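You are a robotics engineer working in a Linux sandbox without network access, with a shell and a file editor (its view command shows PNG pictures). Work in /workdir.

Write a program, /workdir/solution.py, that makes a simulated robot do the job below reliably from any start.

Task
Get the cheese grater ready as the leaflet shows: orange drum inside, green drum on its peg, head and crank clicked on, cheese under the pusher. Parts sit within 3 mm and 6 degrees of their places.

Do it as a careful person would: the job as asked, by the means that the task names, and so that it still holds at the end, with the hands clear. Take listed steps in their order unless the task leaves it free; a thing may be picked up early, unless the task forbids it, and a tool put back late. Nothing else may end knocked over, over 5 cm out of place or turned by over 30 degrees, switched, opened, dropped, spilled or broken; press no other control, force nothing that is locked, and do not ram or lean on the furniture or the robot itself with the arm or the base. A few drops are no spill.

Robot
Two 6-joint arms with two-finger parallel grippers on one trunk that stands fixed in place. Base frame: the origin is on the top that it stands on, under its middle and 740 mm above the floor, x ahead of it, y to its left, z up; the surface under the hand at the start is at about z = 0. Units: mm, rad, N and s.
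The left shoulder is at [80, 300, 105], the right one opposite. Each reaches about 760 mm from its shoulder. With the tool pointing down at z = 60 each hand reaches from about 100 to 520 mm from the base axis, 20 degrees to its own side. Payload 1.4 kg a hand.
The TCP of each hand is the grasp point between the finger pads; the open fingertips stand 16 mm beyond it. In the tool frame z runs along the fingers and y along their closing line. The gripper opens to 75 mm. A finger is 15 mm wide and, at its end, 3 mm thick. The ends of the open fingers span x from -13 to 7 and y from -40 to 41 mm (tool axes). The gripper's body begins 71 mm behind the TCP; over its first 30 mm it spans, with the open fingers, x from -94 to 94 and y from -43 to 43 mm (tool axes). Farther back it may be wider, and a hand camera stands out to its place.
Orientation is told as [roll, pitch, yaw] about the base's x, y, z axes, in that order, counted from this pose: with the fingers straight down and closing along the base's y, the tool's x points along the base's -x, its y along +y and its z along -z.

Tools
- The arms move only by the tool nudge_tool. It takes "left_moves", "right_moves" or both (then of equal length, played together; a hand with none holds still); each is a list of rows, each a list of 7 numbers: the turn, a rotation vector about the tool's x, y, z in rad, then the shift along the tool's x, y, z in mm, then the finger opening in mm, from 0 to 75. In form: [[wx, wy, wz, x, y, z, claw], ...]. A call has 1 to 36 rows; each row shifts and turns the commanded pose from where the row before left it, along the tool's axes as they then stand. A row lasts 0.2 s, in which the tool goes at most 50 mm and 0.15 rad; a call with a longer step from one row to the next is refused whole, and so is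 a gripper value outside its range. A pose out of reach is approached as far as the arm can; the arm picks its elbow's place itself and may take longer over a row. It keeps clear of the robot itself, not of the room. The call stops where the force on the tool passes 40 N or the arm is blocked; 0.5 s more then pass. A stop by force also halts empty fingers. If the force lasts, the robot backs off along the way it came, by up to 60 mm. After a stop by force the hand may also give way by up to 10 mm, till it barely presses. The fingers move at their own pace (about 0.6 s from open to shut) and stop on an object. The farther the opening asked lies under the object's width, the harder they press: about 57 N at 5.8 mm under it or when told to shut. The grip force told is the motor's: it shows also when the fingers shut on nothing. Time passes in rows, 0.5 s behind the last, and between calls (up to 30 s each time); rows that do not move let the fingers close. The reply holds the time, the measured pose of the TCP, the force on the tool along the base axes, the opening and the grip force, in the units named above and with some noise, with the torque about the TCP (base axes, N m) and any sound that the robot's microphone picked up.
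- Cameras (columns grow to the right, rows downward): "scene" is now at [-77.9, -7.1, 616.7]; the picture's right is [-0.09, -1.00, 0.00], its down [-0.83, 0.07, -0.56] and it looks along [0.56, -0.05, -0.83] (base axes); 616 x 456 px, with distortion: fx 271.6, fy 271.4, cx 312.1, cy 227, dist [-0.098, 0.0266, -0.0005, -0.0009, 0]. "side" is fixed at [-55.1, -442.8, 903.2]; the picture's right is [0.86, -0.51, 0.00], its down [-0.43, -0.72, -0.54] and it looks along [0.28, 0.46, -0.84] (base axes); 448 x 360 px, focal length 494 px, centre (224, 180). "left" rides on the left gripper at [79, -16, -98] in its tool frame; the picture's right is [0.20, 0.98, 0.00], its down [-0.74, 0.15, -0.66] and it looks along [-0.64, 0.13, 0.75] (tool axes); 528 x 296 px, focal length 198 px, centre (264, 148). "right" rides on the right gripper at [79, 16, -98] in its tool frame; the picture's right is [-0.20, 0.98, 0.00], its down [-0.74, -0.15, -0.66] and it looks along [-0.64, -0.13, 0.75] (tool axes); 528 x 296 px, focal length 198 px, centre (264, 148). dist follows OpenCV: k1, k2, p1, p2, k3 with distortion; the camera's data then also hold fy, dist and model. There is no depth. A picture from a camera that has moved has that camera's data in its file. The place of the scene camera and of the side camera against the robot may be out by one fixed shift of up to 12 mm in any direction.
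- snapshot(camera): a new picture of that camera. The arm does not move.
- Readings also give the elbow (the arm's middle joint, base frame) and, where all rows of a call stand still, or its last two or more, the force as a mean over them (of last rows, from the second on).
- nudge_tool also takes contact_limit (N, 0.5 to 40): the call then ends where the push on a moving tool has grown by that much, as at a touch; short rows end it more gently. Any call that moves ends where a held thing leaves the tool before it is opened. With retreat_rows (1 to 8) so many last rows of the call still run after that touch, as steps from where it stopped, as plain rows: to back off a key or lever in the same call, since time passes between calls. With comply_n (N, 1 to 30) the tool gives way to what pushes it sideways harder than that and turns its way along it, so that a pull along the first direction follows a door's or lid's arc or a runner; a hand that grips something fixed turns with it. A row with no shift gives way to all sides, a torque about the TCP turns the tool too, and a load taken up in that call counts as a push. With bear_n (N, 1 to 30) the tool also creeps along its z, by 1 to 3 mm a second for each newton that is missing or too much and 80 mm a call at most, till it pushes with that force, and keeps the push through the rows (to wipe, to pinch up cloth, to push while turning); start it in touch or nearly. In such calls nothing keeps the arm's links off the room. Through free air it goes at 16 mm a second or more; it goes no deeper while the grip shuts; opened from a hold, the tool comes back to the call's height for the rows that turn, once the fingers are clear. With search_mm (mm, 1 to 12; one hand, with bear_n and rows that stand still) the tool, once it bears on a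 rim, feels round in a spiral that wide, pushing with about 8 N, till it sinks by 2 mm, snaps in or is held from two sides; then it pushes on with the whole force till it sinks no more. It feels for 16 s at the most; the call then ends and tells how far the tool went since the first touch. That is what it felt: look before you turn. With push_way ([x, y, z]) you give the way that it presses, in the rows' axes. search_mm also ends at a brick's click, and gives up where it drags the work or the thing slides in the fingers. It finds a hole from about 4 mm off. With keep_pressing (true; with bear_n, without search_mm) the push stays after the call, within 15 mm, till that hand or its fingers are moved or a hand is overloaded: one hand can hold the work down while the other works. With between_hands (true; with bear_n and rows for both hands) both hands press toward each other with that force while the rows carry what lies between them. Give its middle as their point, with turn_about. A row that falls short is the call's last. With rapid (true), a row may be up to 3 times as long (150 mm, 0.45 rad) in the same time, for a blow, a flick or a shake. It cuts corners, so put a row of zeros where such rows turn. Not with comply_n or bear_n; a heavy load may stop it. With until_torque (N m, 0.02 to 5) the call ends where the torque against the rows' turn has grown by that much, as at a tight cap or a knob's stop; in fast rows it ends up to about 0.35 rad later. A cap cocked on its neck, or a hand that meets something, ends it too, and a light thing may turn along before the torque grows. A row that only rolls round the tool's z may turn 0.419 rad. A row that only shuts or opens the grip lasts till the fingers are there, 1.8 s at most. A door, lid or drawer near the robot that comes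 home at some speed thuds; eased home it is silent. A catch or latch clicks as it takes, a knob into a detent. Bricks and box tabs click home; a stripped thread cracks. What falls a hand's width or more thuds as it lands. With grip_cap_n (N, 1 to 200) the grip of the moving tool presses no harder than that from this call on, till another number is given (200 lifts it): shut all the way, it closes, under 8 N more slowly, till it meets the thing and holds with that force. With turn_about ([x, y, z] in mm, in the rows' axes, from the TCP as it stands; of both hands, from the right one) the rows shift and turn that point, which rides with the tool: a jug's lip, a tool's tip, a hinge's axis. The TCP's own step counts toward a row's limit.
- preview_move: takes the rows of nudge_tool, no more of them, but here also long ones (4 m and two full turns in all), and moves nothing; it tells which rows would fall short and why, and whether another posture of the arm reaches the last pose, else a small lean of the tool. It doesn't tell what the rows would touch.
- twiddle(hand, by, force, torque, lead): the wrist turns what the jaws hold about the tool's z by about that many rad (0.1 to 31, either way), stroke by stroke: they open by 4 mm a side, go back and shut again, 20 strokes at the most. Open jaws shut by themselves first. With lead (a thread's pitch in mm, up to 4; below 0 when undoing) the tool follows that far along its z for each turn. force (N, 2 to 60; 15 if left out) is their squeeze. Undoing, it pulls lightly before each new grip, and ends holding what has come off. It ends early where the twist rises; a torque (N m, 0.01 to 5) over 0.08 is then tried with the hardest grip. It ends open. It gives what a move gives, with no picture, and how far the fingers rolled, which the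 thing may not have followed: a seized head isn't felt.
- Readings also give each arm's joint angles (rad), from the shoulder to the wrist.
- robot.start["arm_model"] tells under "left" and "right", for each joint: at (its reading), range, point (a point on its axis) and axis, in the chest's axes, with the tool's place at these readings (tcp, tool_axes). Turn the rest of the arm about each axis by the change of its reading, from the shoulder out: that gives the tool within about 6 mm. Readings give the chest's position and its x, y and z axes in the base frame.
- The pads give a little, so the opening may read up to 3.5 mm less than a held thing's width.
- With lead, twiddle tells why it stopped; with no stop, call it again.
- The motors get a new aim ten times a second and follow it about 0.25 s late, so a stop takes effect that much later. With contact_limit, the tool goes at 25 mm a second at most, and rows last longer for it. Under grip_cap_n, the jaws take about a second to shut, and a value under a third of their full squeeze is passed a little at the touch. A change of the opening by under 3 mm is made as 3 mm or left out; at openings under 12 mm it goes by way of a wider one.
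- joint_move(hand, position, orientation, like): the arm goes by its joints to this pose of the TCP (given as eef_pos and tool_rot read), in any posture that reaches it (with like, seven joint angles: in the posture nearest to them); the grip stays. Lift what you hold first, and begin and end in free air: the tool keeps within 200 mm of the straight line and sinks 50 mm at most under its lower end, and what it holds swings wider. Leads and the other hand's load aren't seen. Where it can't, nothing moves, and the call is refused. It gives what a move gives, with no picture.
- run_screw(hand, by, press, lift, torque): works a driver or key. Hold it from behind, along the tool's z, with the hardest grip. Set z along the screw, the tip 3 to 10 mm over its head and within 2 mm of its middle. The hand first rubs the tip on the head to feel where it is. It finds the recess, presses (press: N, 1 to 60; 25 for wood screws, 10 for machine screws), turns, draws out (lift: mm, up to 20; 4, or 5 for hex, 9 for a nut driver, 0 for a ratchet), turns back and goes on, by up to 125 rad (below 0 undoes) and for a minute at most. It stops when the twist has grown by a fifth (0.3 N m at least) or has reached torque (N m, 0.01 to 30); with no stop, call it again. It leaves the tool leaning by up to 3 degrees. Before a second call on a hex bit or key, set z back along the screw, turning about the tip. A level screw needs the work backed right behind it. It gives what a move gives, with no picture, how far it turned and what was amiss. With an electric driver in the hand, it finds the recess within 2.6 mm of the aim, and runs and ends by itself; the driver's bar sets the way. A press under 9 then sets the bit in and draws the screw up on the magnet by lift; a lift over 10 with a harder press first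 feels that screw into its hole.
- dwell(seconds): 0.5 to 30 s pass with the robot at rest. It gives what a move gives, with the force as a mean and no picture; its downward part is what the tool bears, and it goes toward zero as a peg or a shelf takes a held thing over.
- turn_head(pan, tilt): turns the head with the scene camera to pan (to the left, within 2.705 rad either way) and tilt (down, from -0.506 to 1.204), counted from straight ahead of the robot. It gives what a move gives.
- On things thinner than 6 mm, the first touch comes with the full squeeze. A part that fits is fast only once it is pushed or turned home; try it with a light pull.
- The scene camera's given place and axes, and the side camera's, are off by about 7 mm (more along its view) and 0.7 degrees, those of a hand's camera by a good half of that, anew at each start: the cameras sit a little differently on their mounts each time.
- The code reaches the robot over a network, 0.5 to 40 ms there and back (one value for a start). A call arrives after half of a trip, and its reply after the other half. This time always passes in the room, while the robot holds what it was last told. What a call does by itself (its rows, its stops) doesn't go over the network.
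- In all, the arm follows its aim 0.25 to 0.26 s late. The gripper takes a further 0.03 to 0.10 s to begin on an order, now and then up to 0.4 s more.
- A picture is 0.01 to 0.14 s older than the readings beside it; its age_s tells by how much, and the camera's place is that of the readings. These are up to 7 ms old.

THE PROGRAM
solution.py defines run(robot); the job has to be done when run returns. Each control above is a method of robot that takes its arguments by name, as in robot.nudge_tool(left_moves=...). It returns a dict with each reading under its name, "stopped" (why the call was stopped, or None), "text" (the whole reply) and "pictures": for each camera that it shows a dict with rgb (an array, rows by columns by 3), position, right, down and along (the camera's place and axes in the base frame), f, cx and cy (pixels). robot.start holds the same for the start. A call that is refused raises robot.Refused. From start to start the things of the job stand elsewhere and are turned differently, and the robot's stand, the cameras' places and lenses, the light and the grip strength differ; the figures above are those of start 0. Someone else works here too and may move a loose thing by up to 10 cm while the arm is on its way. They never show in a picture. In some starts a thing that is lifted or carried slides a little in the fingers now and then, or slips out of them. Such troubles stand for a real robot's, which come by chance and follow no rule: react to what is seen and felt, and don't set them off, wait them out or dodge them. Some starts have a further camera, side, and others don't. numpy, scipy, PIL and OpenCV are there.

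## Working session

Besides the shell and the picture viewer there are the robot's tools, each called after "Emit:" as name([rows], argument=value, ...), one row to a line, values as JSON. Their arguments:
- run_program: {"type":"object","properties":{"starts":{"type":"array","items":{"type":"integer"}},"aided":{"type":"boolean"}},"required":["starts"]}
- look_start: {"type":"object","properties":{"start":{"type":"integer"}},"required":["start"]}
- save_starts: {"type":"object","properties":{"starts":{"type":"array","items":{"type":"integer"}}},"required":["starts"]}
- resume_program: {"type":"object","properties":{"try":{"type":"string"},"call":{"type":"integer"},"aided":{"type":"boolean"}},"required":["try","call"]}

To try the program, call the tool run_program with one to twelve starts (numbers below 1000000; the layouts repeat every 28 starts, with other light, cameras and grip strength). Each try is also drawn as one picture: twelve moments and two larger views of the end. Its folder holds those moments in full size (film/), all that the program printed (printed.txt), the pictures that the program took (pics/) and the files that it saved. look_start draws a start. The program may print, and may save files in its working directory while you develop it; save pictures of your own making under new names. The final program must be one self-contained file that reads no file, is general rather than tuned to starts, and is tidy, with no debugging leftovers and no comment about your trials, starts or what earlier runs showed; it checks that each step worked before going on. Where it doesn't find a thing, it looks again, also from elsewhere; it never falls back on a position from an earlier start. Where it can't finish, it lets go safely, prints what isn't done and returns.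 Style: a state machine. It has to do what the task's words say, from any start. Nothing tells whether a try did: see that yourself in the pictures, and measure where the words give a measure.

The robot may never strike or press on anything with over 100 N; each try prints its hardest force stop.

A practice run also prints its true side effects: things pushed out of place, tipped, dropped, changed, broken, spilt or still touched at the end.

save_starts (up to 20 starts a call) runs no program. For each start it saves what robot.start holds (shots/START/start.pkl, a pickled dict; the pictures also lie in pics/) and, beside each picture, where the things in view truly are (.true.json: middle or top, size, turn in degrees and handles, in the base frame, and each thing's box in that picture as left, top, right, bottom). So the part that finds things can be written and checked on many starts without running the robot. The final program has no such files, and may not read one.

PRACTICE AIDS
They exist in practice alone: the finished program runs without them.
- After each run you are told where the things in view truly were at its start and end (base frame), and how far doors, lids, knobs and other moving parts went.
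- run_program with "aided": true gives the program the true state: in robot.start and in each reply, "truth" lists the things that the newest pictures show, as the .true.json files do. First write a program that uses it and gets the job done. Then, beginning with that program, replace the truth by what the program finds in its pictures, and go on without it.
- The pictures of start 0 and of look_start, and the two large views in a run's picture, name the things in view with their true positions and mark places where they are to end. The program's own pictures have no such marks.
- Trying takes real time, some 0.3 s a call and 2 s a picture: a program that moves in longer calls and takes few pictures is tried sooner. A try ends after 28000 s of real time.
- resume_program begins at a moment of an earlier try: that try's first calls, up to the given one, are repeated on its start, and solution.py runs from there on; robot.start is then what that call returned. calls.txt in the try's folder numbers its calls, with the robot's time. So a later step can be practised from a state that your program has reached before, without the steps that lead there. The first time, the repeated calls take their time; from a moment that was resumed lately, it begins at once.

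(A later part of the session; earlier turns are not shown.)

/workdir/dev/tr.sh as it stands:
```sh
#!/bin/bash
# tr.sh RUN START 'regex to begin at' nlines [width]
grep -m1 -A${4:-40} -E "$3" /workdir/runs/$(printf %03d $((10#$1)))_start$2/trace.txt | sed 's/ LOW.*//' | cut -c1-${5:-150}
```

```bash
cd /workdir; bash dev/tr.sh 029 49 'fit.*crank|crank' 200 170 | head -220
```

```text
  found crank  err(-0.5 2.0 -0.1) dyaw 0.2 tilt 0.6/0
  found pusher  err(-2.8 4.1 0.9) dyaw 0.3 tilt 0.1/0
  walls [726. 586.]
CHOOSE [33] t=78 cpu=33
TAKE [33] t=78 cpu=35 stand right seated=False cost 2.4 w51 at(40.1 -35.3 78.0) z(-0.0 0.0 -1.0)->(0.0 0.0 -1.0) (257.1 -12.7 12.2)->(310.0 0.0 12.0)
  [35] stand 0.87/324 err(-1.4 2.2 0.3) dyaw -0.0 tilt 0.4/0
  [37] stand 0.87/399 err(-1.4 2.3 0.4) dyaw -0.0 tilt 0.4/0
  [38] claw right 0 -> 51.5 force 57.8
  [40] stand 0.85/404 err(-1.3 2.4 0.7) dyaw -0.1 tilt 3.1/3
SET_ASIDE [40] t=119 cpu=36
  [42] stand 0.86/405 err(-0.5 2.6 1.2) dyaw 0.8 tilt 0.3/1
  [44] stand 0.90/403 err(0.6 2.9 0.4) dyaw 0.7 tilt 1.3/1
  [46] stand 0.91/403 err(-0.0 3.0 0.2) dyaw 0.5 tilt 0.5/1
RELEASE [47] t=132 cpu=37
  [49] claw right 55 -> 54.6 force 0.1
  [50] claw right 75 -> 74.6 force 0.0
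  [53] stand 0.88/475 err(-0.3 2.9 2.1) dyaw -0.1 tilt 0.3/0
CHOOSE [53] t=139 cpu=38
TAKE [53] t=139 cpu=39 cup left seated=True cost 0.0 w4 at(42.1 -1.6 50.7) z(0.3 0.0 -1.0)->(0.3 -0.1 -1.0) (401.9 173.4 12.8)->(287.0 56.1 32.3)
  [56] cup 0.81/221 err(0.0 3.9 0.9) dyaw 0.0 tilt 0.5/0
  [58] cup 0.82/245 err(-0.0 4.1 1.1) dyaw 0.0 tilt 0.3/0
  [60] cup 0.83/246 err(0.0 4.1 1.2) dyaw 0.0 tilt 0.3/0
  [61] claw left 0 -> 4.5 force 58.4
  [63] cup 0.86/211 err(0.5 4.0 1.2) dyaw 0.0 tilt 2.8/3
FIT [63] t=156 cpu=41
  [67] cup 0.82/269 aside(-1.2 2.3 0.0) out 29.4 ang 1.2 TRUE(-0.4 2.0 30.0) err(-0.2 2.5 0.9) dyaw 0.0 tilt 1.5/1
  [67] stand 0.80/396 err(-0.2 2.6 1.2) dyaw -0.4 tilt 0.3/0
    line up
  [70] cup 0.86/265 aside(-0.5 -0.8 -0.0) out 21.7 ang 0.4 TRUE(0.6 -0.0 22.0) err(-1.0 2.2 1.0) dyaw 0.0 tilt 0.3/0
  [70] stand 0.80/396 err(-0.3 2.6 1.1) dyaw -0.4 tilt 0.3/0
  [73] cup 0.86/248 aside(-0.1 -1.4 -0.0) out 16.7 ang 0.2 TRUE(0.6 -1.0 18.0) err(-0.6 2.4 -0.1) dyaw 0.0 tilt 0.3/0
  [73] stand 0.77/393 err(-0.4 2.6 1.0) dyaw -0.4 tilt 0.2/0
  [76] cup 0.82/252 aside(-0.9 0.3 0.0) out 3.7 ang 0.3 TRUE(0.6 -0.0 5.0) err(-1.3 3.2 -0.1) dyaw 0.0 tilt 0.3/0
  [76] stand 0.76/371 err(-0.3 2.6 1.0) dyaw -0.4 tilt 0.2/0
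  [79] cup 0.78/235 aside(-0.4 -0.5 -0.0) out -1.0 ang 0.2 TRUE(0.6 -1.0 0.0) err(-0.8 3.4 0.1) dyaw 0.0 tilt 0.3/0
  [79] stand 0.77/370 err(-0.3 2.7 1.0) dyaw -0.4 tilt 0.1/0
RELEASE [80] t=176 cpu=44
  [82] claw left 8 -> 9.0 force 0.1
  [83] claw left 30 -> 30.9 force 0.1
  [86] cup 0.86/234 aside(-0.2 -0.8 -0.0) out -0.5 ang 0.2 TRUE(0.6 -1.0 0.0) err(-0.7 3.1 0.6) dyaw 0.0 tilt 0.1/0
CHOOSE [86] t=181 cpu=45
TAKE [86] t=181 cpu=46 green drum right seated=True cost 0.1 w54 at(-2.1 0.0 81.6) z(0.3 0.1 -0.9)->(0.3 0.2 -0.9) (409.3 -226.5 12.5)->(354.2 -45.9 30.8)
  [89] green drum 0.74/216 err(0.5 3.7 0.0) dyaw 0.0 tilt 0.8/0
  [91] green drum 0.79/291 err(0.7 3.7 0.3) dyaw 0.0 tilt 0.9/0
  [93] green drum 0.81/292 err(0.8 3.8 0.4) dyaw 0.0 tilt 0.9/0
  [94] claw right 0 -> 52.6 force 57.9
  [96] green drum 0.81/279 err(1.1 3.8 1.5) dyaw 0.0 tilt 0.9/0
FIT [96] t=200 cpu=48
  [100] green drum 0.75/386 aside(-2.0 -3.8 -0.0) out 43.7 ang 0.8 TRUE(-1.8 -3.8 42.5) err(0.1 3.3 2.1) dyaw 0.0 tilt 0.9/0
  [100] stand 0.77/209 err(-0.1 3.1 1.2) dyaw -0.4 tilt 0.3/0
    line up
  [103] green drum 0.74/386 aside(-0.9 0.1 0.0) out 35.3 ang 0.1 TRUE(-0.8 0.2 34.5) err(-0.1 2.6 1.7) dyaw 0.0 tilt 0.3/0
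  [103] stand 0.78/223 err(-0.1 3.1 1.2) dyaw -0.4 tilt 0.3/0
  [106] green drum 0.74/384 aside(-1.2 -0.3 0.0) out 31.7 ang 0.2 TRUE(-1.8 -0.8 30.5) err(0.7 3.0 2.1) dyaw 0.0 tilt 0.4/0
  [106] stand 0.76/224 err(0.0 3.1 1.2) dyaw -0.4 tilt 0.3/0
  [109] green drum 0.71/390 aside(-0.3 -0.8 -0.0) out 20.0 ang 0.2 TRUE(-0.8 -0.8 19.5) err(0.3 2.8 1.5) dyaw 0.0 tilt 0.2/1
  [109] stand 0.72/221 err(0.1 3.1 1.3) dyaw -0.4 tilt 0.3/0
  [112] green drum 0.66/387 aside(-0.8 -1.0 0.0) out 4.1 ang 0.1 TRUE(-1.8 -0.8 3.5) err(0.8 2.6 1.6) dyaw 0.0 tilt 0.2/1
  [112] stand 0.64/229 err(0.1 3.1 1.3) dyaw -0.4 tilt 0.3/0
  [115] green drum 0.65/388 aside(-0.6 -0.7 0.0) out 0.6 ang 0.1 TRUE(-0.8 -0.8 0.5) err(0.1 3.0 1.1) dyaw 0.0 tilt 0.2/0
  [115] stand 0.66/228 err(0.1 3.1 1.3) dyaw -0.3 tilt 0.3/0
RELEASE [116] t=222 cpu=52
  [118] claw right 58 -> 58.6 force 0.1
  [119] claw right 75 -> 74.6 force 0.1
  [122] green drum 0.65/351 aside(-0.6 -0.5 0.0) out 0.6 ang 0.4 TRUE(-0.8 -0.8 0.5) err(0.5 3.3 1.0) dyaw 0.0 tilt 0.7/0
CHOOSE [122] t=227 cpu=53
TAKE [122] t=227 cpu=53 head left seated=False cost 4.6 w51 at(7.2 1.0 121.7) z(0.4 0.3 -0.9)->(0.4 -0.2 -0.9) (465.9 293.0 11.8)->(500.0 390.0 0.0)
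  [125] head 0.74/239 err(-0.4 5.0 -0.7) dyaw 0.9 tilt 0.9/0
  [127] head 0.78/323 err(-0.5 5.1 -0.6) dyaw 0.8 tilt 1.0/0
  [128] claw left 0 -> 51.5 force 58.1
  [130] head 0.73/333 err(0.3 5.0 0.2) dyaw 1.3 tilt 0.8/0
SET_ASIDE [130] t=245 cpu=55
  [132] head 0.78/334 err(-0.5 4.7 0.1) dyaw 1.0 tilt 0.9/1
  [134] head 0.80/333 err(-1.2 4.0 0.5) dyaw 0.8 tilt 0.1/1
RELEASE [135] t=254 cpu=55
  [137] claw left 55 -> 55.5 force 0.1
  [138] claw left 73 -> 73.4 force 0.1
  [141] head 0.86/252 err(-1.7 5.0 -0.2) dyaw 0.7 tilt 1.9/0
CHOOSE [141] t=260 cpu=56
TAKE [141] t=260 cpu=56 head left seated=True cost 1.3 w45 at(5.7 0.0 121.3) z(0.4 0.7 -0.6)->(-0.2 -0.7 -0.6) (498.1 391.6 0.4)->(269.3 -22.8 98.8)
  [143] head 0.79/243 err(-2.2 5.2 0.4) dyaw 0.9 tilt 1.3/0
  [145] head 0.77/262 err(-2.0 5.1 -0.0) dyaw 1.3 tilt 0.8/0
  [146] claw left 0 -> 45.6 force 57.5
  [148] head 0.71/270 err(-1.2 4.8 1.4) dyaw 0.3 tilt 0.8/0
FIT [148] t=271 cpu=58
  [152] head 0.75/510 aside(2.1 0.7 -0.0) out 46.9 ang 1.0 TRUE(2.8 0.1 47.1) err(-0.6 2.8 1.1) dyaw 0.1 tilt 1.0/1
  [152] stand 0.77/118 err(-0.1 3.4 1.1) dyaw -0.6 tilt 0.4/0
    line up
  [155] head 0.76/520 aside(-2.1 -0.4 0.0) out 34.6 ang 0.4 TRUE(-1.2 -0.9 34.1) err(-0.4 3.8 1.6) dyaw 0.2 tilt 0.6/1
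  [155] stand 0.72/117 err(-0.1 3.4 1.1) dyaw -0.7 tilt 0.4/0
  [158] head 0.75/515 aside(-0.3 0.2 0.0) out 31.7 ang 0.3 TRUE(-0.2 0.1 31.1) err(-0.3 3.4 1.6) dyaw -0.0 tilt 0.2/0
  [158] stand 0.73/118 err(-0.1 3.4 1.0) dyaw -0.8 tilt 0.4/0
  [161] head 0.81/497 aside(1.2 -0.7 -0.0) out 21.3 ang 0.2 TRUE(0.8 -0.9 21.1) err(0.1 3.5 1.2) dyaw 0.1 tilt 0.3/0
  [161] stand 0.68/106 err(-0.1 3.4 1.0) dyaw -0.8 tilt 0.4/0
  [165] head 0.82/495 aside(0.5 -0.6 -0.0) out 19.1 ang 0.3 TRUE(0.8 0.1 19.1) err(-0.2 2.5 0.9) dyaw -0.6 tilt 0.5/1
  [165] stand 0.75/105 err(-0.1 3.4 1.0) dyaw -0.9 tilt 0.4/0
  [168] head 0.82/492 aside(0.3 -0.0 -0.0) out 14.8 ang 0.8 TRUE(-0.2 1.1 14.1) err(-0.2 2.9 1.6) dyaw -0.4 tilt 0.3/1
  [168] stand 0.71/101 err(-0.1 3.3 1.0) dyaw -0.9 tilt 0.3/0
  [172] head 0.82/492 aside(0.4 0.1 0.0) out 15.1 ang 0.5 TRUE(0.8 1.1 15.1) err(-0.8 2.8 0.8) dyaw -0.6 tilt 0.1/0
  [172] stand 0.73/101 err(-0.1 3.4 1.0) dyaw -0.9 tilt 0.3/0
    push 2.5
  [176] head 0.79/487 aside(0.4 0.1 -0.0) out 14.1 ang 0.3 TRUE(0.8 1.1 14.1) err(-0.8 2.8 0.8) dyaw 0.3 tilt 0.1/0
  [176] stand 0.73/100 err(-0.1 3.4 1.0) dyaw -1.0 tilt 0.3/0
    push 6.0
      ft left [-1.5, 0.6, 5.6] [0.1, 0.02, 0.05] want (0.0 -0.0 4.5)
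      ft left [1.7, -2.0, 4.7] [0.02, 0.05, 0.03] want (0.0 -0.0 4.5)
  [180] head 0.80/494 aside(0.2 -0.3 -0.0) out 7.5 ang 0.7 TRUE(0.8 0.1 7.1) err(-0.3 2.4 1.4) dyaw 0.0 tilt 1.0/1
  [180] stand 0.78/95 err(-0.0 3.3 1.0) dyaw -1.0 tilt 0.3/0
    push 6.0
      ft left [1.2, -1.1, 6.9] [0.07, 0.06, 0.0] want (0.0 -0.0 4.5)
      ft left [-1.5, 1.0, 3.3] [0.04, -0.01, 0.02] want (0.0 -0.0 4.5)
  [184] head 0.78/495 aside(0.4 -0.2 -0.0) out 6.9 ang 0.3 TRUE(0.8 0.1 7.1) err(-0.5 3.4 0.6) dyaw 0.2 tilt 0.2/0
  [184] stand 0.75/95 err(0.1 3.3 0.9) dyaw -1.0 tilt 0.3/0
    push 10.9
      ft left [-1.0, 1.7, 8.9] [0.03, -0.03, -0.01] want (0.0 -0.1 9.4)
      ft left [-1.6, 2.1, 8.1] [-0.03, -0.02, 0.02] want (0.0 -0.1 9.4)
  [188] head 0.81/497 aside(0.6 -0.3 -0.0) out 5.9 ang 0.4 TRUE(-0.2 0.1 6.1) err(0.2 3.2 0.6) dyaw 0.2 tilt 0.3/0
  [188] stand 0.76/94 err(0.1 3.3 0.9) dyaw -1.0 tilt 0.3/0
    push 17.8
      ft left [-1.3, 0.8, 15.3] [0.07, 0.02, 0.07] want (0.0 -0.1 16.3)
!!   [190] ROBOT None ['heard: snap']
      ft left [-1.8, 0.9, 12.7] [-0.4, -0.18, 0.06] want (0.0 -0.1 16.3)
  [192] head 0.79/490 aside(0.2 -0.1 -0.0) out -0.1 ang 0.5 TRUE(0.8 0.1 0.1) err(-0.7 2.9 0.7) dyaw -0.2 tilt 0.7/1
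  [192] stand 0.82/69 err(0.1 3.4 0.9) dyaw -1.0 tilt 0.3/0
RELEASE [193] t=363 cpu=65
  [195] claw left 49 -> 48.6 force 0.1
  [196] claw left 67 -> 66.6 force 0.0
  [199] head 0.80/471 aside(0.1 -0.2 -0.0) out -0.1 ang 0.7 TRUE(0.8 0.1 0.1) err(-0.7 2.7 0.8) dyaw -0.5 tilt 0.8/1
CHOOSE [199] t=368 cpu=65
TAKE [199] t=368 cpu=66 orange drum left seated=True cost 2.9 w58 at(7.3 0.0 -0.4) z(-0.0 0.5 -0.9)->(0.7 -0.6 -0.2) (207.7 362.8 30.1)->(284.0 34.0 158.3)
  [202] orange drum 0.83/88 err(-2.6 4.8 2.0) dyaw 0.0 tilt 90.5/91
  [204] orange drum 0.73/93 err(-2.6 4.8 2.0) dyaw 0.0 tilt 90.6/91
  [206] orange drum 0.59/173 err(-2.4 4.7 2.2) dyaw 0.0 tilt 90.9/91
  [208] orange drum 0.62/174 err(-2.3 4.0 2.4) dyaw 0.0 tilt 91.0/91
  [209] claw left 0 -> 56.3 force 57.9
  [211] orange drum 0.65/167 err(-1.4 4.0 2.7) dyaw 0.0 tilt 92.4/92
FIT [211] t=387 cpu=68
  [216] orange drum 0.70/288 aside(1.5 -0.3 -4.0) out 121.8 ang 0.2 TRUE(31.4 116.5 -2.7) err(-0.0 4.0 0.9) dyaw 0.0 tilt 90.6/91
  [216] head 0.81/115 aside(0.2 -0.1 -0.0) out -0.1 ang 0.6 TRUE(0.8 0.1 0.1) err(-0.1 2.6 0.9) dyaw -0.2 tilt 0.8/1
    line up
  [219] orange drum 0.73/274 aside(0.9 -0.2 1.2) out 89.7 ang 0.3 TRUE(22.4 85.5 2.3) err(0.1 4.1 0.7) dyaw 0.0 tilt 90.6/91
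  [219] head 0.77/115 aside(0.2 -0.0 -0.0) out -0.1 ang 0.6 TRUE(0.8 0.1 0.1) err(0.0 2.6 0.9) dyaw -0.0 tilt 0.8/1
  [222] orange drum 0.74/266 aside(0.4 -0.1 1.6) out 86.2 ang 0.3 TRUE(20.4 82.5 2.3) err(0.7 3.8 1.0) dyaw 0.0 tilt 90.4/90
  [222] head 0.81/107 aside(0.2 0.0 -0.0) out -0.1 ang 0.6 TRUE(0.8 0.1 0.1) err(0.1 2.6 0.9) dyaw 0.1 tilt 0.9/1
  [225] orange drum 0.76/262 aside(1.3 -0.3 0.1) out 84.2 ang 0.2 TRUE(21.4 80.5 1.3) err(0.1 3.7 0.5) dyaw 0.0 tilt 90.5/90
  [225] head 0.81/104 aside(0.2 0.1 -0.0) out -0.1 ang 0.6 TRUE(0.8 0.1 0.1) err(0.1 2.6 0.9) dyaw 0.2 tilt 0.9/1
  [228] orange drum 0.73/240 aside(0.5 -0.1 -1.0) out 72.3 ang 0.2 TRUE(17.4 69.5 -0.7) err(0.3 3.3 1.3) dyaw 0.0 tilt 90.6/90
  [228] head 0.84/105 aside(0.2 0.1 -0.0) out -0.2 ang 0.5 TRUE(0.8 0.1 0.1) err(0.1 2.6 0.9) dyaw 0.2 tilt 0.9/1
  [231] orange drum 0.72/230 aside(0.5 -0.1 -0.9) out 60.3 ang 0.4 TRUE(14.4 57.5 -0.7) err(0.5 3.5 1.3) dyaw 0.0 tilt 90.6/91
  [231] head 0.80/122 aside(0.3 0.2 -0.0) out -0.3 ang 0.5 TRUE(0.8 0.1 0.1) err(0.0 2.3 0.9) dyaw 0.0 tilt 0.8/0
  [234] orange drum 0.71/216 aside(0.6 -0.1 0.3) out 46.3 ang 0.2 TRUE(11.4 44.5 0.3) err(0.7 3.0 1.1) dyaw 0.0 tilt 90.4/90
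  [234] head 0.79/210 aside(0.3 0.1 -0.0) out -0.3 ang 0.5 TRUE(0.8 0.1 0.1) err(0.2 2.6 0.8) dyaw -0.1 tilt 0.7/0
  [237] orange drum 0.69/195 aside(0.4 -0.1 -0.6) out 32.9 ang 0.5 TRUE(8.4 31.5 -0.7) err(0.4 3.0 1.1) dyaw 0.0 tilt 90.7/91
  [237] head 0.81/237 aside(0.3 0.1 -0.0) out -0.3 ang 0.4 TRUE(0.8 0.1 0.1) err(0.2 2.6 0.7) dyaw -0.0 tilt 0.7/1
  [240] orange drum 0.70/173 aside(0.2 -0.0 -0.1) out 19.6 ang 0.7 TRUE(5.4 18.5 -0.7) err(0.0 3.2 1.5) dyaw 0.0 tilt 90.6/91
  [240] head 0.79/296 aside(0.3 0.1 -0.0) out -0.3 ang 0.4 TRUE(0.8 0.1 0.1) err(0.3 2.7 0.7) dyaw 0.0 tilt 0.7/1
  [243] orange drum 0.64/152 aside(0.0 -0.0 0.4) out 5.5 ang 0.3 TRUE(1.4 5.5 0.3) err(0.3 2.7 0.9) dyaw 0.0 tilt 90.5/91
  [243] head 0.77/313 aside(0.3 0.2 -0.0) out -0.3 ang 0.4 TRUE(0.8 0.1 0.1) err(0.2 2.8 0.7) dyaw 0.1 tilt 0.7/1
  [246] orange drum 0.87/51 aside(0.3 -0.1 -0.4) out -0.3 ang 0.3 TRUE(0.4 -0.6 -0.7) err(0.2 3.0 1.1) dyaw 0.0 tilt 90.5/91
  [246] head 0.77/327 aside(0.3 0.3 -0.0) out -0.2 ang 0.4 TRUE(0.8 0.1 0.1) err(0.3 2.7 0.7) dyaw 1.1 tilt 0.8/1
RELEASE [247] t=428 cpu=74
  [249] claw left 62 -> 62.2 force 0.5
  [250] claw left 75 -> 75.0 force 0.0
  [253] orange drum 0.78/85 aside(-0.2 0.1 -0.6) out -0.2 ang 0.7 TRUE(-0.6 -0.6 -1.7) err(0.5 3.2 2.3) dyaw 0.0 tilt 89.9/90
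CHOOSE [253] t=434 cpu=74
TAKE [253] t=434 cpu=75 crank right seated=True cost 3.4 w26 at(-1.6 -0.9 20.3) z(0.1 0.2 -1.0)->(0.3 0.9 -0.2) (309.3 -331.3 12.7)->(258.3 -68.9 157.8)
  [256] crank 0.88/89 err(0.8 2.7 0.3) dyaw -0.1 tilt 1.1/0
  [258] crank 0.89/163 err(1.0 2.8 0.2) dyaw -0.0 tilt 0.4/0
  [259] claw right 0 -> 24.6 force 57.6
  [261] crank 0.88/142 err(0.1 2.1 0.2) dyaw 0.8 tilt 33.0/34
FIT [261] t=452 cpu=76
  [263] orange drum 0.84/183 aside(-0.1 0.0 -0.2) out -0.2 ang 0.8 TRUE(-0.6 -0.6 -1.7) err(0.2 0.6 1.4) dyaw 0.0 tilt 90.0/90
  [265] orange drum 0.72/265 aside(-0.1 0.0 -0.2) out -0.2 ang 1.0 TRUE(-0.6 -0.6 -1.7) err(0.1 0.4 1.7) dyaw 0.0 tilt 90.0/90
  [266] claw left 0 -> 62.2 force 58.5
  [270] crank 0.84/145 aside(-1.3 0.4 -2.9) out 47.1 ang 2.5 TRUE(-12.8 -45.2 -5.1) err(0.2 1.6 0.8) dyaw 14.4 tilt 92.8/92
  [270] head 0.76/213 aside(0.1 0.2 0.0) out -0.2 ang 0.5 TRUE(0.8 0.1 0.1) err(-0.6 0.2 0.9) dyaw 0.9 tilt 0.9/0
    line up
  [273] crank 0.84/150 aside(-1.5 0.4 -3.2) out 30.2 ang 0.2 TRUE(-8.8 -30.2 -4.1) err(0.1 1.8 0.9) dyaw -173.7 tilt 90.5/90
  [273] head 0.76/238 aside(-0.0 0.2 0.0) out -0.2 ang 0.6 TRUE(0.8 0.1 0.1) err(-0.7 0.4 0.9) dyaw 0.9 tilt 0.8/0
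  [276] crank 0.85/149 aside(0.5 -0.1 -1.3) out 28.2 ang 0.4 TRUE(-6.8 -26.2 -2.1) err(0.5 1.3 1.2) dyaw -167.9 tilt 90.4/90
  [276] head 0.77/249 aside(-0.1 1.9 0.0) out -0.1 ang 0.8 TRUE(0.8 0.1 0.1) err(-0.4 2.3 1.0) dyaw 0.6 tilt 0.7/0
  [279] crank 0.84/149 aside(-0.6 0.2 -1.4) out 23.7 ang 0.3 TRUE(-6.8 -23.2 -1.1) err(0.3 1.8 0.6) dyaw -119.4 tilt 90.0/89
  [279] head 0.77/254 aside(-0.3 0.7 0.0) out -0.0 ang 0.9 TRUE(0.8 0.1 0.1) err(-0.5 1.6 1.1) dyaw 0.6 tilt 0.6/0
  [282] crank 0.85/149 aside(-0.3 0.1 -1.0) out 22.4 ang 0.1 TRUE(-5.8 -21.2 -1.1) err(-0.3 1.1 1.0) dyaw -141.2 tilt 90.3/89
  [282] head 0.77/255 aside(-0.3 0.6 0.0) out 0.0 ang 0.9 TRUE(0.8 0.1 0.1) err(-0.6 1.4 1.1) dyaw 0.6 tilt 0.5/0
  [285] crank 0.85/149 aside(0.7 -0.2 0.9) out 21.8 ang 0.3 TRUE(-4.8 -21.2 0.9) err(-0.1 1.4 0.9) dyaw -177.6 tilt 90.4/89
  [285] head 0.78/258 aside(-0.4 0.5 0.0) out 0.1 ang 0.9 TRUE(0.8 0.1 0.1) err(-0.6 1.3 1.1) dyaw 0.6 tilt 0.5/0
  [288] crank 0.86/149 aside(0.3 -0.1 -1.1) out 11.8 ang 0.4 TRUE(-1.8 -11.2 -1.1) err(-0.1 0.9 1.3) dyaw -65.0 tilt 89.7/89
  [288] head 0.79/260 aside(-0.3 0.4 0.0) out 0.2 ang 0.9 TRUE(-0.2 0.1 0.1) err(0.2 1.5 1.2) dyaw 0.6 tilt 0.3/0
  [292] crank 0.85/149 aside(-0.7 0.2 -1.0) out 9.8 ang 0.3 TRUE(-2.8 -9.2 -1.1) err(0.3 1.2 1.3) dyaw -93.7 tilt 89.9/89
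  [292] head 0.79/268 aside(-0.2 0.4 0.0) out 0.2 ang 0.9 TRUE(-0.2 0.1 0.1) err(0.1 1.5 1.2) dyaw 0.6 tilt 0.2/0
  [295] crank 0.86/149 aside(0.3 -0.1 -0.8) out 0.4 ang 0.6 TRUE(1.2 -0.2 -1.1) err(-0.3 0.9 1.7) dyaw -34.6 tilt 89.6/89
  [295] head 0.78/286 aside(-0.1 0.4 0.0) out 0.3 ang 0.9 TRUE(-0.2 0.1 0.1) err(0.1 1.6 1.3) dyaw 0.6 tilt 0.1/0
  [299] crank 0.85/147 aside(-0.9 0.2 -0.5) out -0.9 ang 0.4 TRUE(0.2 1.8 -0.1) err(-0.1 0.6 0.8) dyaw -61.6 tilt 89.8/89
  [299] head 0.78/285 aside(-0.0 0.3 0.0) out 0.3 ang 0.9 TRUE(-0.2 0.1 0.1) err(0.1 1.5 1.3) dyaw 0.7 tilt 0.2/0
  [302] crank 0.85/148 aside(-1.0 0.2 -0.2) out -1.1 ang 0.4 TRUE(0.2 1.8 -0.1) err(0.1 0.7 1.2) dyaw -6.8 tilt 89.8/89
  [302] head 0.78/285 aside(0.0 0.3 0.0) out 0.4 ang 0.9 TRUE(-0.2 0.1 0.1) err(0.0 1.5 1.3) dyaw 0.7 tilt 0.2/0
    push 2.5
      ft left [1.2, 2.4, 1.7] [0.08, 0.13, 0.07] want (0.9 3.4 0.0)
      ft right [-1.3, -0.6, 1.6] [-0.09, 0.03, -0.06] want (-0.6 -2.4 -0.3)
  [305] crank 0.86/149 aside(-1.0 0.2 0.6) out -3.1 ang 0.3 TRUE(1.2 3.8 0.9) err(-0.3 0.8 0.9) dyaw 120.1 tilt 90.1/89
```

```bash
cd /workdir; awk '/\[302\] crank/{f=1} f' runs/029_start49/trace.txt | grep -v "ft left\|ft right\| head 0\." | cut -c1-170 | head -170
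```

```text
  [302] crank 0.85/148 aside(-1.0 0.2 -0.2) out -1.1 ang 0.4 TRUE(0.2 1.8 -0.1) err(0.1 0.7 1.2) dyaw -6.8 tilt 89.8/89
    push 2.5
  [305] crank 0.86/149 aside(-1.0 0.2 0.6) out -3.1 ang 0.3 TRUE(1.2 3.8 0.9) err(-0.3 0.8 0.9) dyaw 120.1 tilt 90.1/89
    push 2.5
  [309] crank 0.85/149 aside(-0.8 0.2 -0.2) out -3.0 ang 0.4 TRUE(1.2 3.8 -0.1) err(-0.3 0.5 1.2) dyaw -91.2 tilt 89.9/89
    push 6.0
  [313] crank 0.85/149 aside(-1.0 0.3 0.1) out -3.2 ang 0.4 TRUE(1.2 3.8 -0.1) err(-0.4 1.0 1.4) dyaw -172.2 tilt 90.2/89
    push 10.9
  [317] crank 0.81/148 aside(-1.1 0.3 0.3) out -3.5 ang 0.6 TRUE(1.2 3.8 0.9) err(-0.6 1.4 0.6) dyaw -153.1 tilt 90.2/90
    push 17.8
  [321] crank 0.80/148 aside(-1.1 0.3 0.7) out -4.4 ang 0.4 TRUE(0.2 3.8 0.9) err(-0.2 1.2 1.0) dyaw 179.3 tilt 90.3/89
    push 27.4
  [325] crank 0.76/129 aside(-1.2 0.3 1.2) out -3.4 ang 1.0 TRUE(0.2 3.8 1.9) err(-0.8 0.0 0.8) dyaw -69.6 tilt 89.7/89
    push 28.0
!!   [326] ROBOT stopped in row 5 (right hand): the arm was blocked; the commanded pose is now the measured one []
  [328] crank 0.87/148 aside(-1.0 0.3 -6.4) out 8.5 ang 4.2 TRUE(-2.8 -8.2 -5.1) err(-0.5 -1.2 1.5) dyaw -10.0 tilt 86.2/87 LOW orange drum:0.39/288
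  [332] orange drum 0.47/295 aside(0.2 -0.0 -0.2) out 12.4 ang 2.2 TRUE(4.4 15.5 -0.7) err(-0.6 -2.1 0.7) dyaw 0.0 tilt 87.9/88
    push 2.5
  [336] orange drum 0.59/295 aside(-1.4 0.3 1.8) out 15.0 ang 3.3 TRUE(3.3 15.5 -0.7) err(-0.6 1.1 2.9) dyaw 0.0 tilt 88.3/89
    push 4.0
  [340] orange drum 0.68/291 aside(-0.3 0.1 -0.3) out 15.3 ang 1.0 TRUE(3.3 15.5 0.3) err(-0.2 1.5 1.2) dyaw 0.0 tilt 90.3/91
    push 4.0
  [344] orange drum 0.67/292 aside(-0.2 0.1 -0.5) out 15.6 ang 0.9 TRUE(3.3 16.5 -1.7) err(-0.1 0.7 2.1) dyaw 0.0 tilt 90.4/91
    push 4.0
  [348] orange drum 0.69/292 aside(-0.8 0.2 -0.1) out 16.5 ang 1.2 TRUE(4.3 16.5 -1.7) err(-0.4 1.6 2.4) dyaw 0.0 tilt 90.3/92
    line up
  [352] crank 0.84/150 aside(-3.6 0.6 12.0) out 11.8 ang 4.7 TRUE(-5.4 -6.3 9.9) err(-0.1 0.6 0.9) dyaw 8.2 tilt 95.6/94
  [355] crank 0.86/151 aside(2.7 -0.8 7.5) out 18.3 ang 2.6 TRUE(-0.4 -13.3 4.9) err(-0.4 0.7 1.5) dyaw 15.7 tilt 93.8/93
  [358] crank 0.86/151 aside(1.1 -0.3 4.8) out 17.4 ang 2.0 TRUE(-2.4 -13.3 2.9) err(-0.1 0.6 1.5) dyaw 20.6 tilt 93.1/92
  [361] crank 0.88/150 aside(1.2 -0.4 5.9) out 16.1 ang 2.0 TRUE(-1.4 -12.3 3.9) err(-0.6 0.7 1.7) dyaw 20.5 tilt 93.0/92
  [364] crank 0.87/150 aside(1.1 -0.3 5.9) out 16.3 ang 1.9 TRUE(-1.4 -12.3 3.9) err(-0.7 0.4 1.8) dyaw 23.9 tilt 92.9/92
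  [367] crank 0.77/149 aside(1.6 -0.4 4.8) out -1.6 ang 1.4 TRUE(2.6 2.7 4.9) err(-0.0 2.0 0.6) dyaw 25.2 tilt 92.0/91
  [371] orange drum 0.60/304 aside(-0.9 0.2 0.8) out 18.0 ang 1.9 TRUE(4.3 17.5 0.3) err(-0.5 2.5 2.0) dyaw 0.0 tilt 89.1/90
    push 2.5
  [375] orange drum 0.60/290 aside(-0.4 0.1 0.4) out 17.6 ang 0.6 TRUE(3.3 17.5 0.3) err(-0.5 3.0 1.6) dyaw 0.0 tilt 90.7/91
    push 4.0
  [379] orange drum 0.68/288 aside(-0.8 0.2 0.4) out 16.9 ang 0.4 TRUE(3.3 17.5 0.3) err(-0.9 2.3 1.7) dyaw 0.0 tilt 90.7/91
    push 4.0
  [383] orange drum 0.63/289 aside(-0.9 0.2 0.3) out 16.9 ang 0.4 TRUE(3.3 17.5 0.3) err(-0.9 2.2 1.8) dyaw 0.0 tilt 90.6/91
    push 4.0
  [387] orange drum 0.63/292 aside(-1.2 0.3 0.0) out 16.8 ang 0.4 TRUE(4.3 18.5 0.3) err(-1.1 2.1 1.7) dyaw 0.0 tilt 90.6/91
    line up
  [391] crank 0.85/146 aside(2.4 -0.9 9.6) out 25.4 ang 1.4 TRUE(-2.2 -23.6 5.9) err(0.5 2.5 1.4) dyaw 16.8 tilt 93.1/92
  [394] crank 0.86/149 aside(3.5 -1.0 5.8) out 20.6 ang 1.9 TRUE(-0.2 -18.6 2.9) err(0.2 2.0 1.1) dyaw 13.8 tilt 93.5/92
  [397] crank 0.82/148 aside(2.3 -0.7 4.4) out 19.5 ang 1.7 TRUE(-1.2 -17.6 1.9) err(0.2 2.1 0.9) dyaw 16.4 tilt 93.2/92
  [400] crank 0.80/149 aside(1.6 -0.6 7.1) out 17.0 ang 2.0 TRUE(-1.2 -14.6 3.9) err(0.2 1.8 1.7) dyaw 13.7 tilt 93.5/92
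  [403] crank 0.81/147 aside(1.5 -0.5 6.9) out 17.1 ang 1.9 TRUE(-1.2 -14.6 3.9) err(0.2 1.6 1.5) dyaw 14.9 tilt 93.4/92
  [406] crank 0.71/150 aside(1.4 -0.5 5.0) out -0.2 ang 1.6 TRUE(1.8 1.4 3.9) err(1.0 2.1 0.5) dyaw 13.9 tilt 92.9/92
  [410] orange drum 0.69/292 aside(-0.3 0.1 -0.6) out 16.4 ang 1.3 TRUE(3.3 17.5 0.3) err(-0.8 1.6 1.5) dyaw 0.0 tilt 91.6/92
    push 2.5
  [414] orange drum 0.64/293 aside(-1.2 0.3 -0.1) out 17.1 ang 0.9 TRUE(4.3 17.5 0.3) err(-1.1 2.4 1.7) dyaw 0.0 tilt 90.9/91
    push 4.0
  [418] orange drum 0.69/291 aside(-1.3 0.3 -0.1) out 17.0 ang 0.7 TRUE(4.3 17.5 0.3) err(-1.1 2.2 2.0) dyaw 0.0 tilt 91.0/91
    push 4.0
  [422] orange drum 0.63/294 aside(-1.9 0.4 -0.2) out 17.2 ang 0.4 TRUE(3.3 18.5 0.3) err(-0.9 2.5 2.0) dyaw 0.0 tilt 91.0/91
    push 4.0
  [426] orange drum 0.67/294 aside(-2.0 0.4 0.5) out 18.3 ang 0.8 TRUE(4.3 18.5 0.3) err(-1.7 2.6 1.8) dyaw 0.0 tilt 90.9/92
    line up
  [430] crank 0.83/148 aside(0.7 -0.4 8.1) out 26.5 ang 3.2 TRUE(-5.4 -24.3 4.9) err(1.5 2.7 1.0) dyaw 7.3 tilt 94.8/94
  [433] crank 0.84/149 aside(3.1 -0.8 5.3) out 22.1 ang 1.7 TRUE(-1.4 -21.3 2.9) err(0.9 2.7 0.9) dyaw 16.2 tilt 93.1/92
  [436] crank 0.79/148 aside(1.9 -0.6 6.5) out 19.4 ang 1.7 TRUE(-1.4 -17.3 3.9) err(0.4 1.5 1.2) dyaw 16.3 tilt 93.0/92
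  [439] crank 0.87/149 aside(0.7 -0.3 6.9) out 19.3 ang 1.6 TRUE(-2.4 -16.3 3.9) err(-0.2 0.9 1.7) dyaw 19.8 tilt 92.9/92
  [442] crank 0.86/150 aside(-0.6 0.1 0.4) out 18.8 ang 0.9 TRUE(-4.4 -16.3 -2.1) err(0.5 1.4 1.4) dyaw 29.5 tilt 92.3/91
  [445] crank 0.81/148 aside(3.0 -0.8 5.4) out 0.0 ang 1.5 TRUE(3.6 -0.3 3.9) err(0.7 3.0 1.0) dyaw 17.5 tilt 92.7/92
  [449] orange drum 0.67/295 aside(-1.5 0.3 0.1) out 16.8 ang 0.6 TRUE(4.3 19.5 0.3) err(-2.1 1.6 1.2) dyaw 0.0 tilt 91.5/92
  [453] orange drum 0.70/294 aside(-1.3 0.3 -0.2) out 18.6 ang 0.3 TRUE(4.3 19.5 0.3) err(-1.8 1.5 1.2) dyaw 0.0 tilt 91.6/92
    push 2.5
  [457] orange drum 0.69/293 aside(-1.1 0.2 0.1) out 18.4 ang 0.5 TRUE(4.3 19.5 0.3) err(-1.4 2.0 1.4) dyaw 0.0 tilt 91.3/91
    push 4.0
  [461] orange drum 0.66/294 aside(-1.3 0.2 0.6) out 16.7 ang 1.3 TRUE(4.3 18.5 0.3) err(-1.2 2.2 1.4) dyaw 0.0 tilt 91.3/91
    push 4.0
  [465] orange drum 0.68/294 aside(-1.0 0.2 0.0) out 17.2 ang 0.4 TRUE(4.3 19.5 0.3) err(-1.2 1.8 1.4) dyaw 0.0 tilt 91.9/92
    push 4.0
  [469] orange drum 0.68/295 aside(-0.9 0.2 0.0) out 18.0 ang 0.6 TRUE(4.3 19.5 0.3) err(-1.0 1.8 1.4) dyaw 0.0 tilt 91.6/92
    push 4.0
  [473] orange drum 0.69/296 aside(-0.9 0.2 0.1) out 17.9 ang 0.7 TRUE(4.3 19.5 0.3) err(-1.0 1.5 1.3) dyaw 0.0 tilt 91.4/91
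    line up
  [477] crank 0.83/146 aside(2.1 -0.8 8.5) out 25.7 ang 1.3 TRUE(-1.4 -21.3 3.9) err(0.1 1.8 0.9) dyaw 12.4 tilt 93.1/92
  [480] crank 0.84/147 aside(2.2 -0.6 4.7) out 18.7 ang 2.7 TRUE(0.6 -15.3 0.9) err(-0.1 1.6 1.1) dyaw 10.9 tilt 94.6/94
  [483] crank 0.87/147 aside(3.7 -1.0 7.2) out 17.5 ang 2.4 TRUE(1.6 -15.3 3.9) err(0.8 1.8 1.1) dyaw 14.9 tilt 93.9/93
  [486] crank 0.86/148 aside(4.2 -1.1 8.5) out 16.7 ang 2.4 TRUE(2.6 -14.3 4.9) err(0.3 1.3 1.6) dyaw 14.5 tilt 93.8/93
  [489] crank 0.86/148 aside(2.7 -0.8 8.7) out 15.6 ang 2.4 TRUE(1.6 -13.3 5.9) err(0.2 1.6 0.8) dyaw 14.1 tilt 93.7/93
  [492] crank 0.73/146 aside(1.4 -0.5 6.9) out -3.6 ang 1.8 TRUE(3.6 4.7 5.9) err(0.3 2.3 0.1) dyaw 10.7 tilt 93.2/93
!! fit: the crank does not go home
RECOVER [493] t=803 cpu=112
  [496] claw left 62 -> 61.8 force 0.3
  [497] claw left 75 -> 74.7 force 0.0
SET_ASIDE [499] t=812 cpu=112
  [503] crank 0.81/145 err(0.1 3.1 -0.0) dyaw -0.1 tilt 4.0/4
  [505] crank 0.85/144 err(0.1 3.9 0.4) dyaw 0.6 tilt 1.1/1
RELEASE [506] t=830 cpu=113
  [508] claw right 30 -> 30.2 force 0.0
  [509] claw right 48 -> 48.0 force 0.0
  [512] crank 0.83/119 err(-1.4 2.7 2.7) dyaw -0.3 tilt 2.0/0
CHOOSE [512] t=836 cpu=114
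TAKE [512] t=836 cpu=114 orange drum left seated=True cost 1.4 w58 at(-6.3 0.0 -1.9) z(0.1 -0.6 -0.8)->(0.1 -0.6 -0.8) (283.8 48.8 160.2)->(279.6 29.5 160.7)
  [515] orange drum 0.81/191 aside(-0.2 0.0 -0.2) out 19.6 ang 0.6 TRUE(4.3 19.5 -1.7) err(-0.0 2.5 2.9) dyaw 0.0 tilt 90.8/92
  [517] orange drum 0.76/267 aside(-0.2 0.0 -0.2) out 19.3 ang 0.8 TRUE(4.3 19.5 -1.7) err(-0.3 1.9 2.0) dyaw 0.0 tilt 91.5/92
  [519] orange drum 0.80/264 aside(-0.2 0.1 -0.2) out 19.4 ang 0.9 TRUE(4.3 19.5 -1.7) err(-0.3 1.5 2.1) dyaw 0.0 tilt 91.2/92
  [520] claw left 0 -> 57.0 force 57.8
  [522] orange drum 0.71/281 aside(-1.2 0.4 -3.0) out 120.6 ang 2.1 TRUE(24.3 117.5 -0.7) err(-0.1 2.5 1.7) dyaw 0.0 tilt 91.1/92
FIT [522] t=856 cpu=116
  [526] orange drum 0.72/419 aside(2.0 -0.6 7.1) out 117.3 ang 1.1 TRUE(26.3 114.5 8.3) err(0.1 2.3 2.1) dyaw 0.0 tilt 90.6/91
    line up
  [529] orange drum 0.71/392 aside(-4.5 1.0 -2.5) out 85.8 ang 1.4 TRUE(13.3 86.5 -1.7) err(0.6 1.2 1.2) dyaw 0.0 tilt 90.3/91
  [532] orange drum 0.72/388 aside(0.9 -0.3 3.6) out 83.8 ang 0.7 TRUE(18.3 82.5 3.3) err(0.4 2.0 2.4) dyaw 0.0 tilt 90.8/91
  [535] orange drum 0.72/391 aside(-1.0 0.2 -0.9) out 83.0 ang 0.3 TRUE(17.3 82.5 -0.7) err(-0.4 1.7 2.0) dyaw 0.0 tilt 91.2/91
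  [538] orange drum 0.74/339 aside(-0.2 0.0 2.1) out 69.9 ang 0.1 TRUE(14.3 69.5 2.3) err(0.4 1.7 1.6) dyaw 0.0 tilt 91.3/92
  [541] orange drum 0.74/329 aside(-0.7 0.1 0.8) out 56.9 ang 0.2 TRUE(11.3 56.5 0.3) err(0.2 2.2 2.1) dyaw 0.0 tilt 91.5/92
  [544] orange drum 0.72/319 aside(-0.3 0.0 1.9) out 43.7 ang 0.3 TRUE(9.3 43.5 2.3) err(-0.2 2.1 1.0) dyaw 0.0 tilt 91.5/92
  [547] orange drum 0.71/308 aside(0.1 -0.1 1.5) out 33.5 ang 0.9 TRUE(7.3 33.5 1.3) err(-0.2 2.0 1.6) dyaw 0.0 tilt 91.8/92
  [551] orange drum 0.74/309 aside(-0.2 0.0 1.8) out 30.6 ang 0.2 TRUE(6.3 30.5 1.3) err(0.0 2.2 1.5) dyaw 0.0 tilt 91.3/91
  [554] orange drum 0.72/297 aside(-0.1 -0.0 1.4) out 19.2 ang 0.5 TRUE(4.3 20.5 1.3) err(-0.3 1.0 1.0) dyaw 0.0 tilt 91.7/92
  [557] orange drum 0.72/288 aside(-0.2 0.0 1.2) out 8.1 ang 0.6 TRUE(2.3 9.5 1.3) err(-0.6 1.2 0.5) dyaw 0.0 tilt 91.7/91
  [560] orange drum 0.72/271 aside(0.0 -0.0 -0.0) out 4.8 ang 1.1 TRUE(1.3 5.5 -0.7) err(-0.2 1.8 1.4) dyaw 0.0 tilt 91.9/92
  [564] orange drum 0.71/269 aside(-0.7 0.1 0.8) out 2.3 ang 0.3 TRUE(0.3 3.5 0.3) err(0.0 1.5 0.9) dyaw 0.0 tilt 91.4/91
  [567] orange drum 0.74/268 aside(-0.4 0.1 0.9) out -0.3 ang 0.6 TRUE(-0.7 0.5 0.3) err(-0.1 1.9 1.2) dyaw 0.0 tilt 91.7/92
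RELEASE [568] t=911 cpu=125
  [570] claw left 62 -> 61.9 force 0.0
  [571] claw left 75 -> 74.9 force 0.1
  [574] orange drum 0.83/214 aside(-0.3 0.1 0.1) out 0.3 ang 0.6 TRUE(-0.7 1.5 -1.7) err(0.5 1.5 1.9) dyaw 0.0 tilt 90.7/91
CHOOSE [574] t=916 cpu=126
TAKE [574] t=916 cpu=126 crank right seated=True cost 4.8 w26 at(-4.6 -2.6 18.8) z(0.3 0.5 -0.8)->(0.5 0.7 -0.5) (319.7 -314.8 11.7)->(258.1 -74.6 157.0)
  [578] crank 0.87/134 err(-0.2 3.7 0.6) dyaw 0.1 tilt 1.8/0
  [580] crank 0.75/119 err(-0.1 3.7 0.6) dyaw 0.2 tilt 2.1/0
  [582] crank 0.78/115 err(-0.1 3.7 0.5) dyaw 0.1 tilt 2.3/0
  [584] crank 0.83/166 err(0.1 3.8 0.5) dyaw 0.1 tilt 2.2/0
  [586] crank 0.87/142 err(0.1 3.8 0.5) dyaw 0.2 tilt 2.2/0
  [588] crank 0.83/138 err(0.1 3.8 0.5) dyaw 0.2 tilt 2.2/0
!! take: the fingers do not get round the crank
RECOVER [589] t=939 cpu=128
  [592] claw right 30 -> 30.1 force 0.0
  [593] claw right 48 -> 48.0 force 0.1
SURVEY [594] t=946 cpu=128
  [627] cheese 0.95/226 err(1.1 4.0 0.7) dyaw 0.3 tilt 0.3/0
  [627] green drum 0.64/885 aside(-0.5 -0.2 0.0) out 0.8 ang 0.3 TRUE(-0.6 -0.5 0.5) err(0.4 2.6 0.3) dyaw 0.0 tilt 0.4/0
  [627] crank 0.84/477 err(0.2 3.2 0.8) dyaw -0.8 tilt 0.6/0
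  [627] orange drum 0.80/505 aside(-0.0 0.0 -0.1) out 0.5 ang 0.4 TRUE(-0.7 1.5 -1.7) err(0.9 1.9 1.5) dyaw 0.0 tilt 90.8/91
  [627] cup 0.82/894 aside(-0.1 -0.3 -0.0) out 0.4 ang 0.1 TRUE(0.6 -0.6 0.0) err(0.2 3.3 1.5) dyaw 0.0 tilt 0.5/0
  [627] stand 0.90/1021 err(0.6 2.7 0.6) dyaw -0.4 tilt 0.5/0
  [627] pusher 0.77/384 err(-1.3 3.9 1.2) dyaw -0.0 tilt 0.4/0
CHOOSE [627] t=1022 cpu=134
TAKE [627] t=1022 cpu=134 crank right seated=True cost 5.5 w26 at(-5.3 0.0 18.8) z(0.5 0.3 -0.8)->(0.2 0.8 -0.6) (323.6 -318.2 12.8)->(258.7 -74.3 156.8)
  [629] crank 0.82/91 err(0.4 3.3 0.9) dyaw -0.4 tilt 0.6/0 LOW stand:0.33/52 board:0.39/46
  [631] crank 0.80/111 err(0.4 3.3 0.9) dyaw -0.3 tilt 0.9/0
  [633] crank 0.80/111 err(0.3 3.4 1.0) dyaw -0.3 tilt 1.1/0
  [635] crank 0.83/111 err(0.3 3.5 1.0) dyaw -0.2 tilt 1.3/0
  [638] crank 0.82/174 err(0.6 3.5 1.0) dyaw -0.3 tilt 1.3/0
  [640] crank 0.83/168 err(0.6 3.6 1.0) dyaw -0.3 tilt 1.3/0
  [642] crank 0.79/170 err(0.7 3.6 1.0) dyaw -0.2 tilt 1.3/0
!! take: the fingers do not get round the crank
RECOVER [643] t=1046 cpu=135
!!   [644] ROBOT None ['right hand out of reach, approached as far as the arm can: row 1 (row 1: joint 6 at its end (1 is at the shoulder); short by 7.0 mm and 0.017 rad)
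  [646] claw right 30 -> 30.1 force 0.0
  [647] claw right 48 -> 48.0 force 0.1
SURVEY [648] t=1053 cpu=135
  [680] cheese 0.93/223 err(0.3 3.4 0.6) dyaw 0.2 tilt 0.5/0
  [680] green drum 0.63/940 aside(-0.5 -0.1 0.0) out 0.8 ang 0.3 TRUE(-0.6 -0.5 0.5) err(-0.5 2.7 0.5) dyaw 0.0 tilt 0.4/0
  [680] crank 0.83/500 err(-0.7 2.8 0.9) dyaw -1.4 tilt 0.9/0
  [680] orange drum 0.78/514 aside(-0.0 0.0 -0.1) out 0.5 ang 0.3 TRUE(-0.7 1.5 -1.7) err(0.0 1.8 1.5) dyaw 0.0 tilt 90.9/91
  [680] cup 0.83/888 aside(-0.1 -0.5 -0.0) out 0.5 ang 0.2 TRUE(0.6 -0.6 0.0) err(-0.6 3.1 1.6) dyaw 0.0 tilt 0.4/0
  [680] stand 0.91/1054 err(-0.3 2.8 0.7) dyaw -0.4 tilt 0.5/0
  [680] pusher 0.77/385 err(-2.1 3.5 1.2) dyaw -0.2 tilt 0.4/0
CHOOSE [680] t=1129 cpu=142
TAKE [680] t=1129 cpu=142 crank right seated=True cost 5.9 w26 at(-1.6 -0.9 20.3) z(0.1 0.2 -1.0)->(0.3 0.9 -0.2) (326.5 -325.1 13.1)->(257.8 -74.4 156.8)
  [682] crank 0.90/109 err(-0.5 2.6 0.9) dyaw -0.9 tilt 0.2/0
  [684] crank 0.89/162 err(-0.4 2.6 0.8) dyaw -0.7 tilt 0.4/0
  [686] crank 0.90/164 err(-0.4 2.6 0.8) dyaw -0.7 tilt 0.5/0
  [687] claw right 0 -> 24.8 force 57.8
  [689] crank 0.91/149 err(-0.5 3.0 1.5) dyaw -0.7 tilt 1.5/1
```

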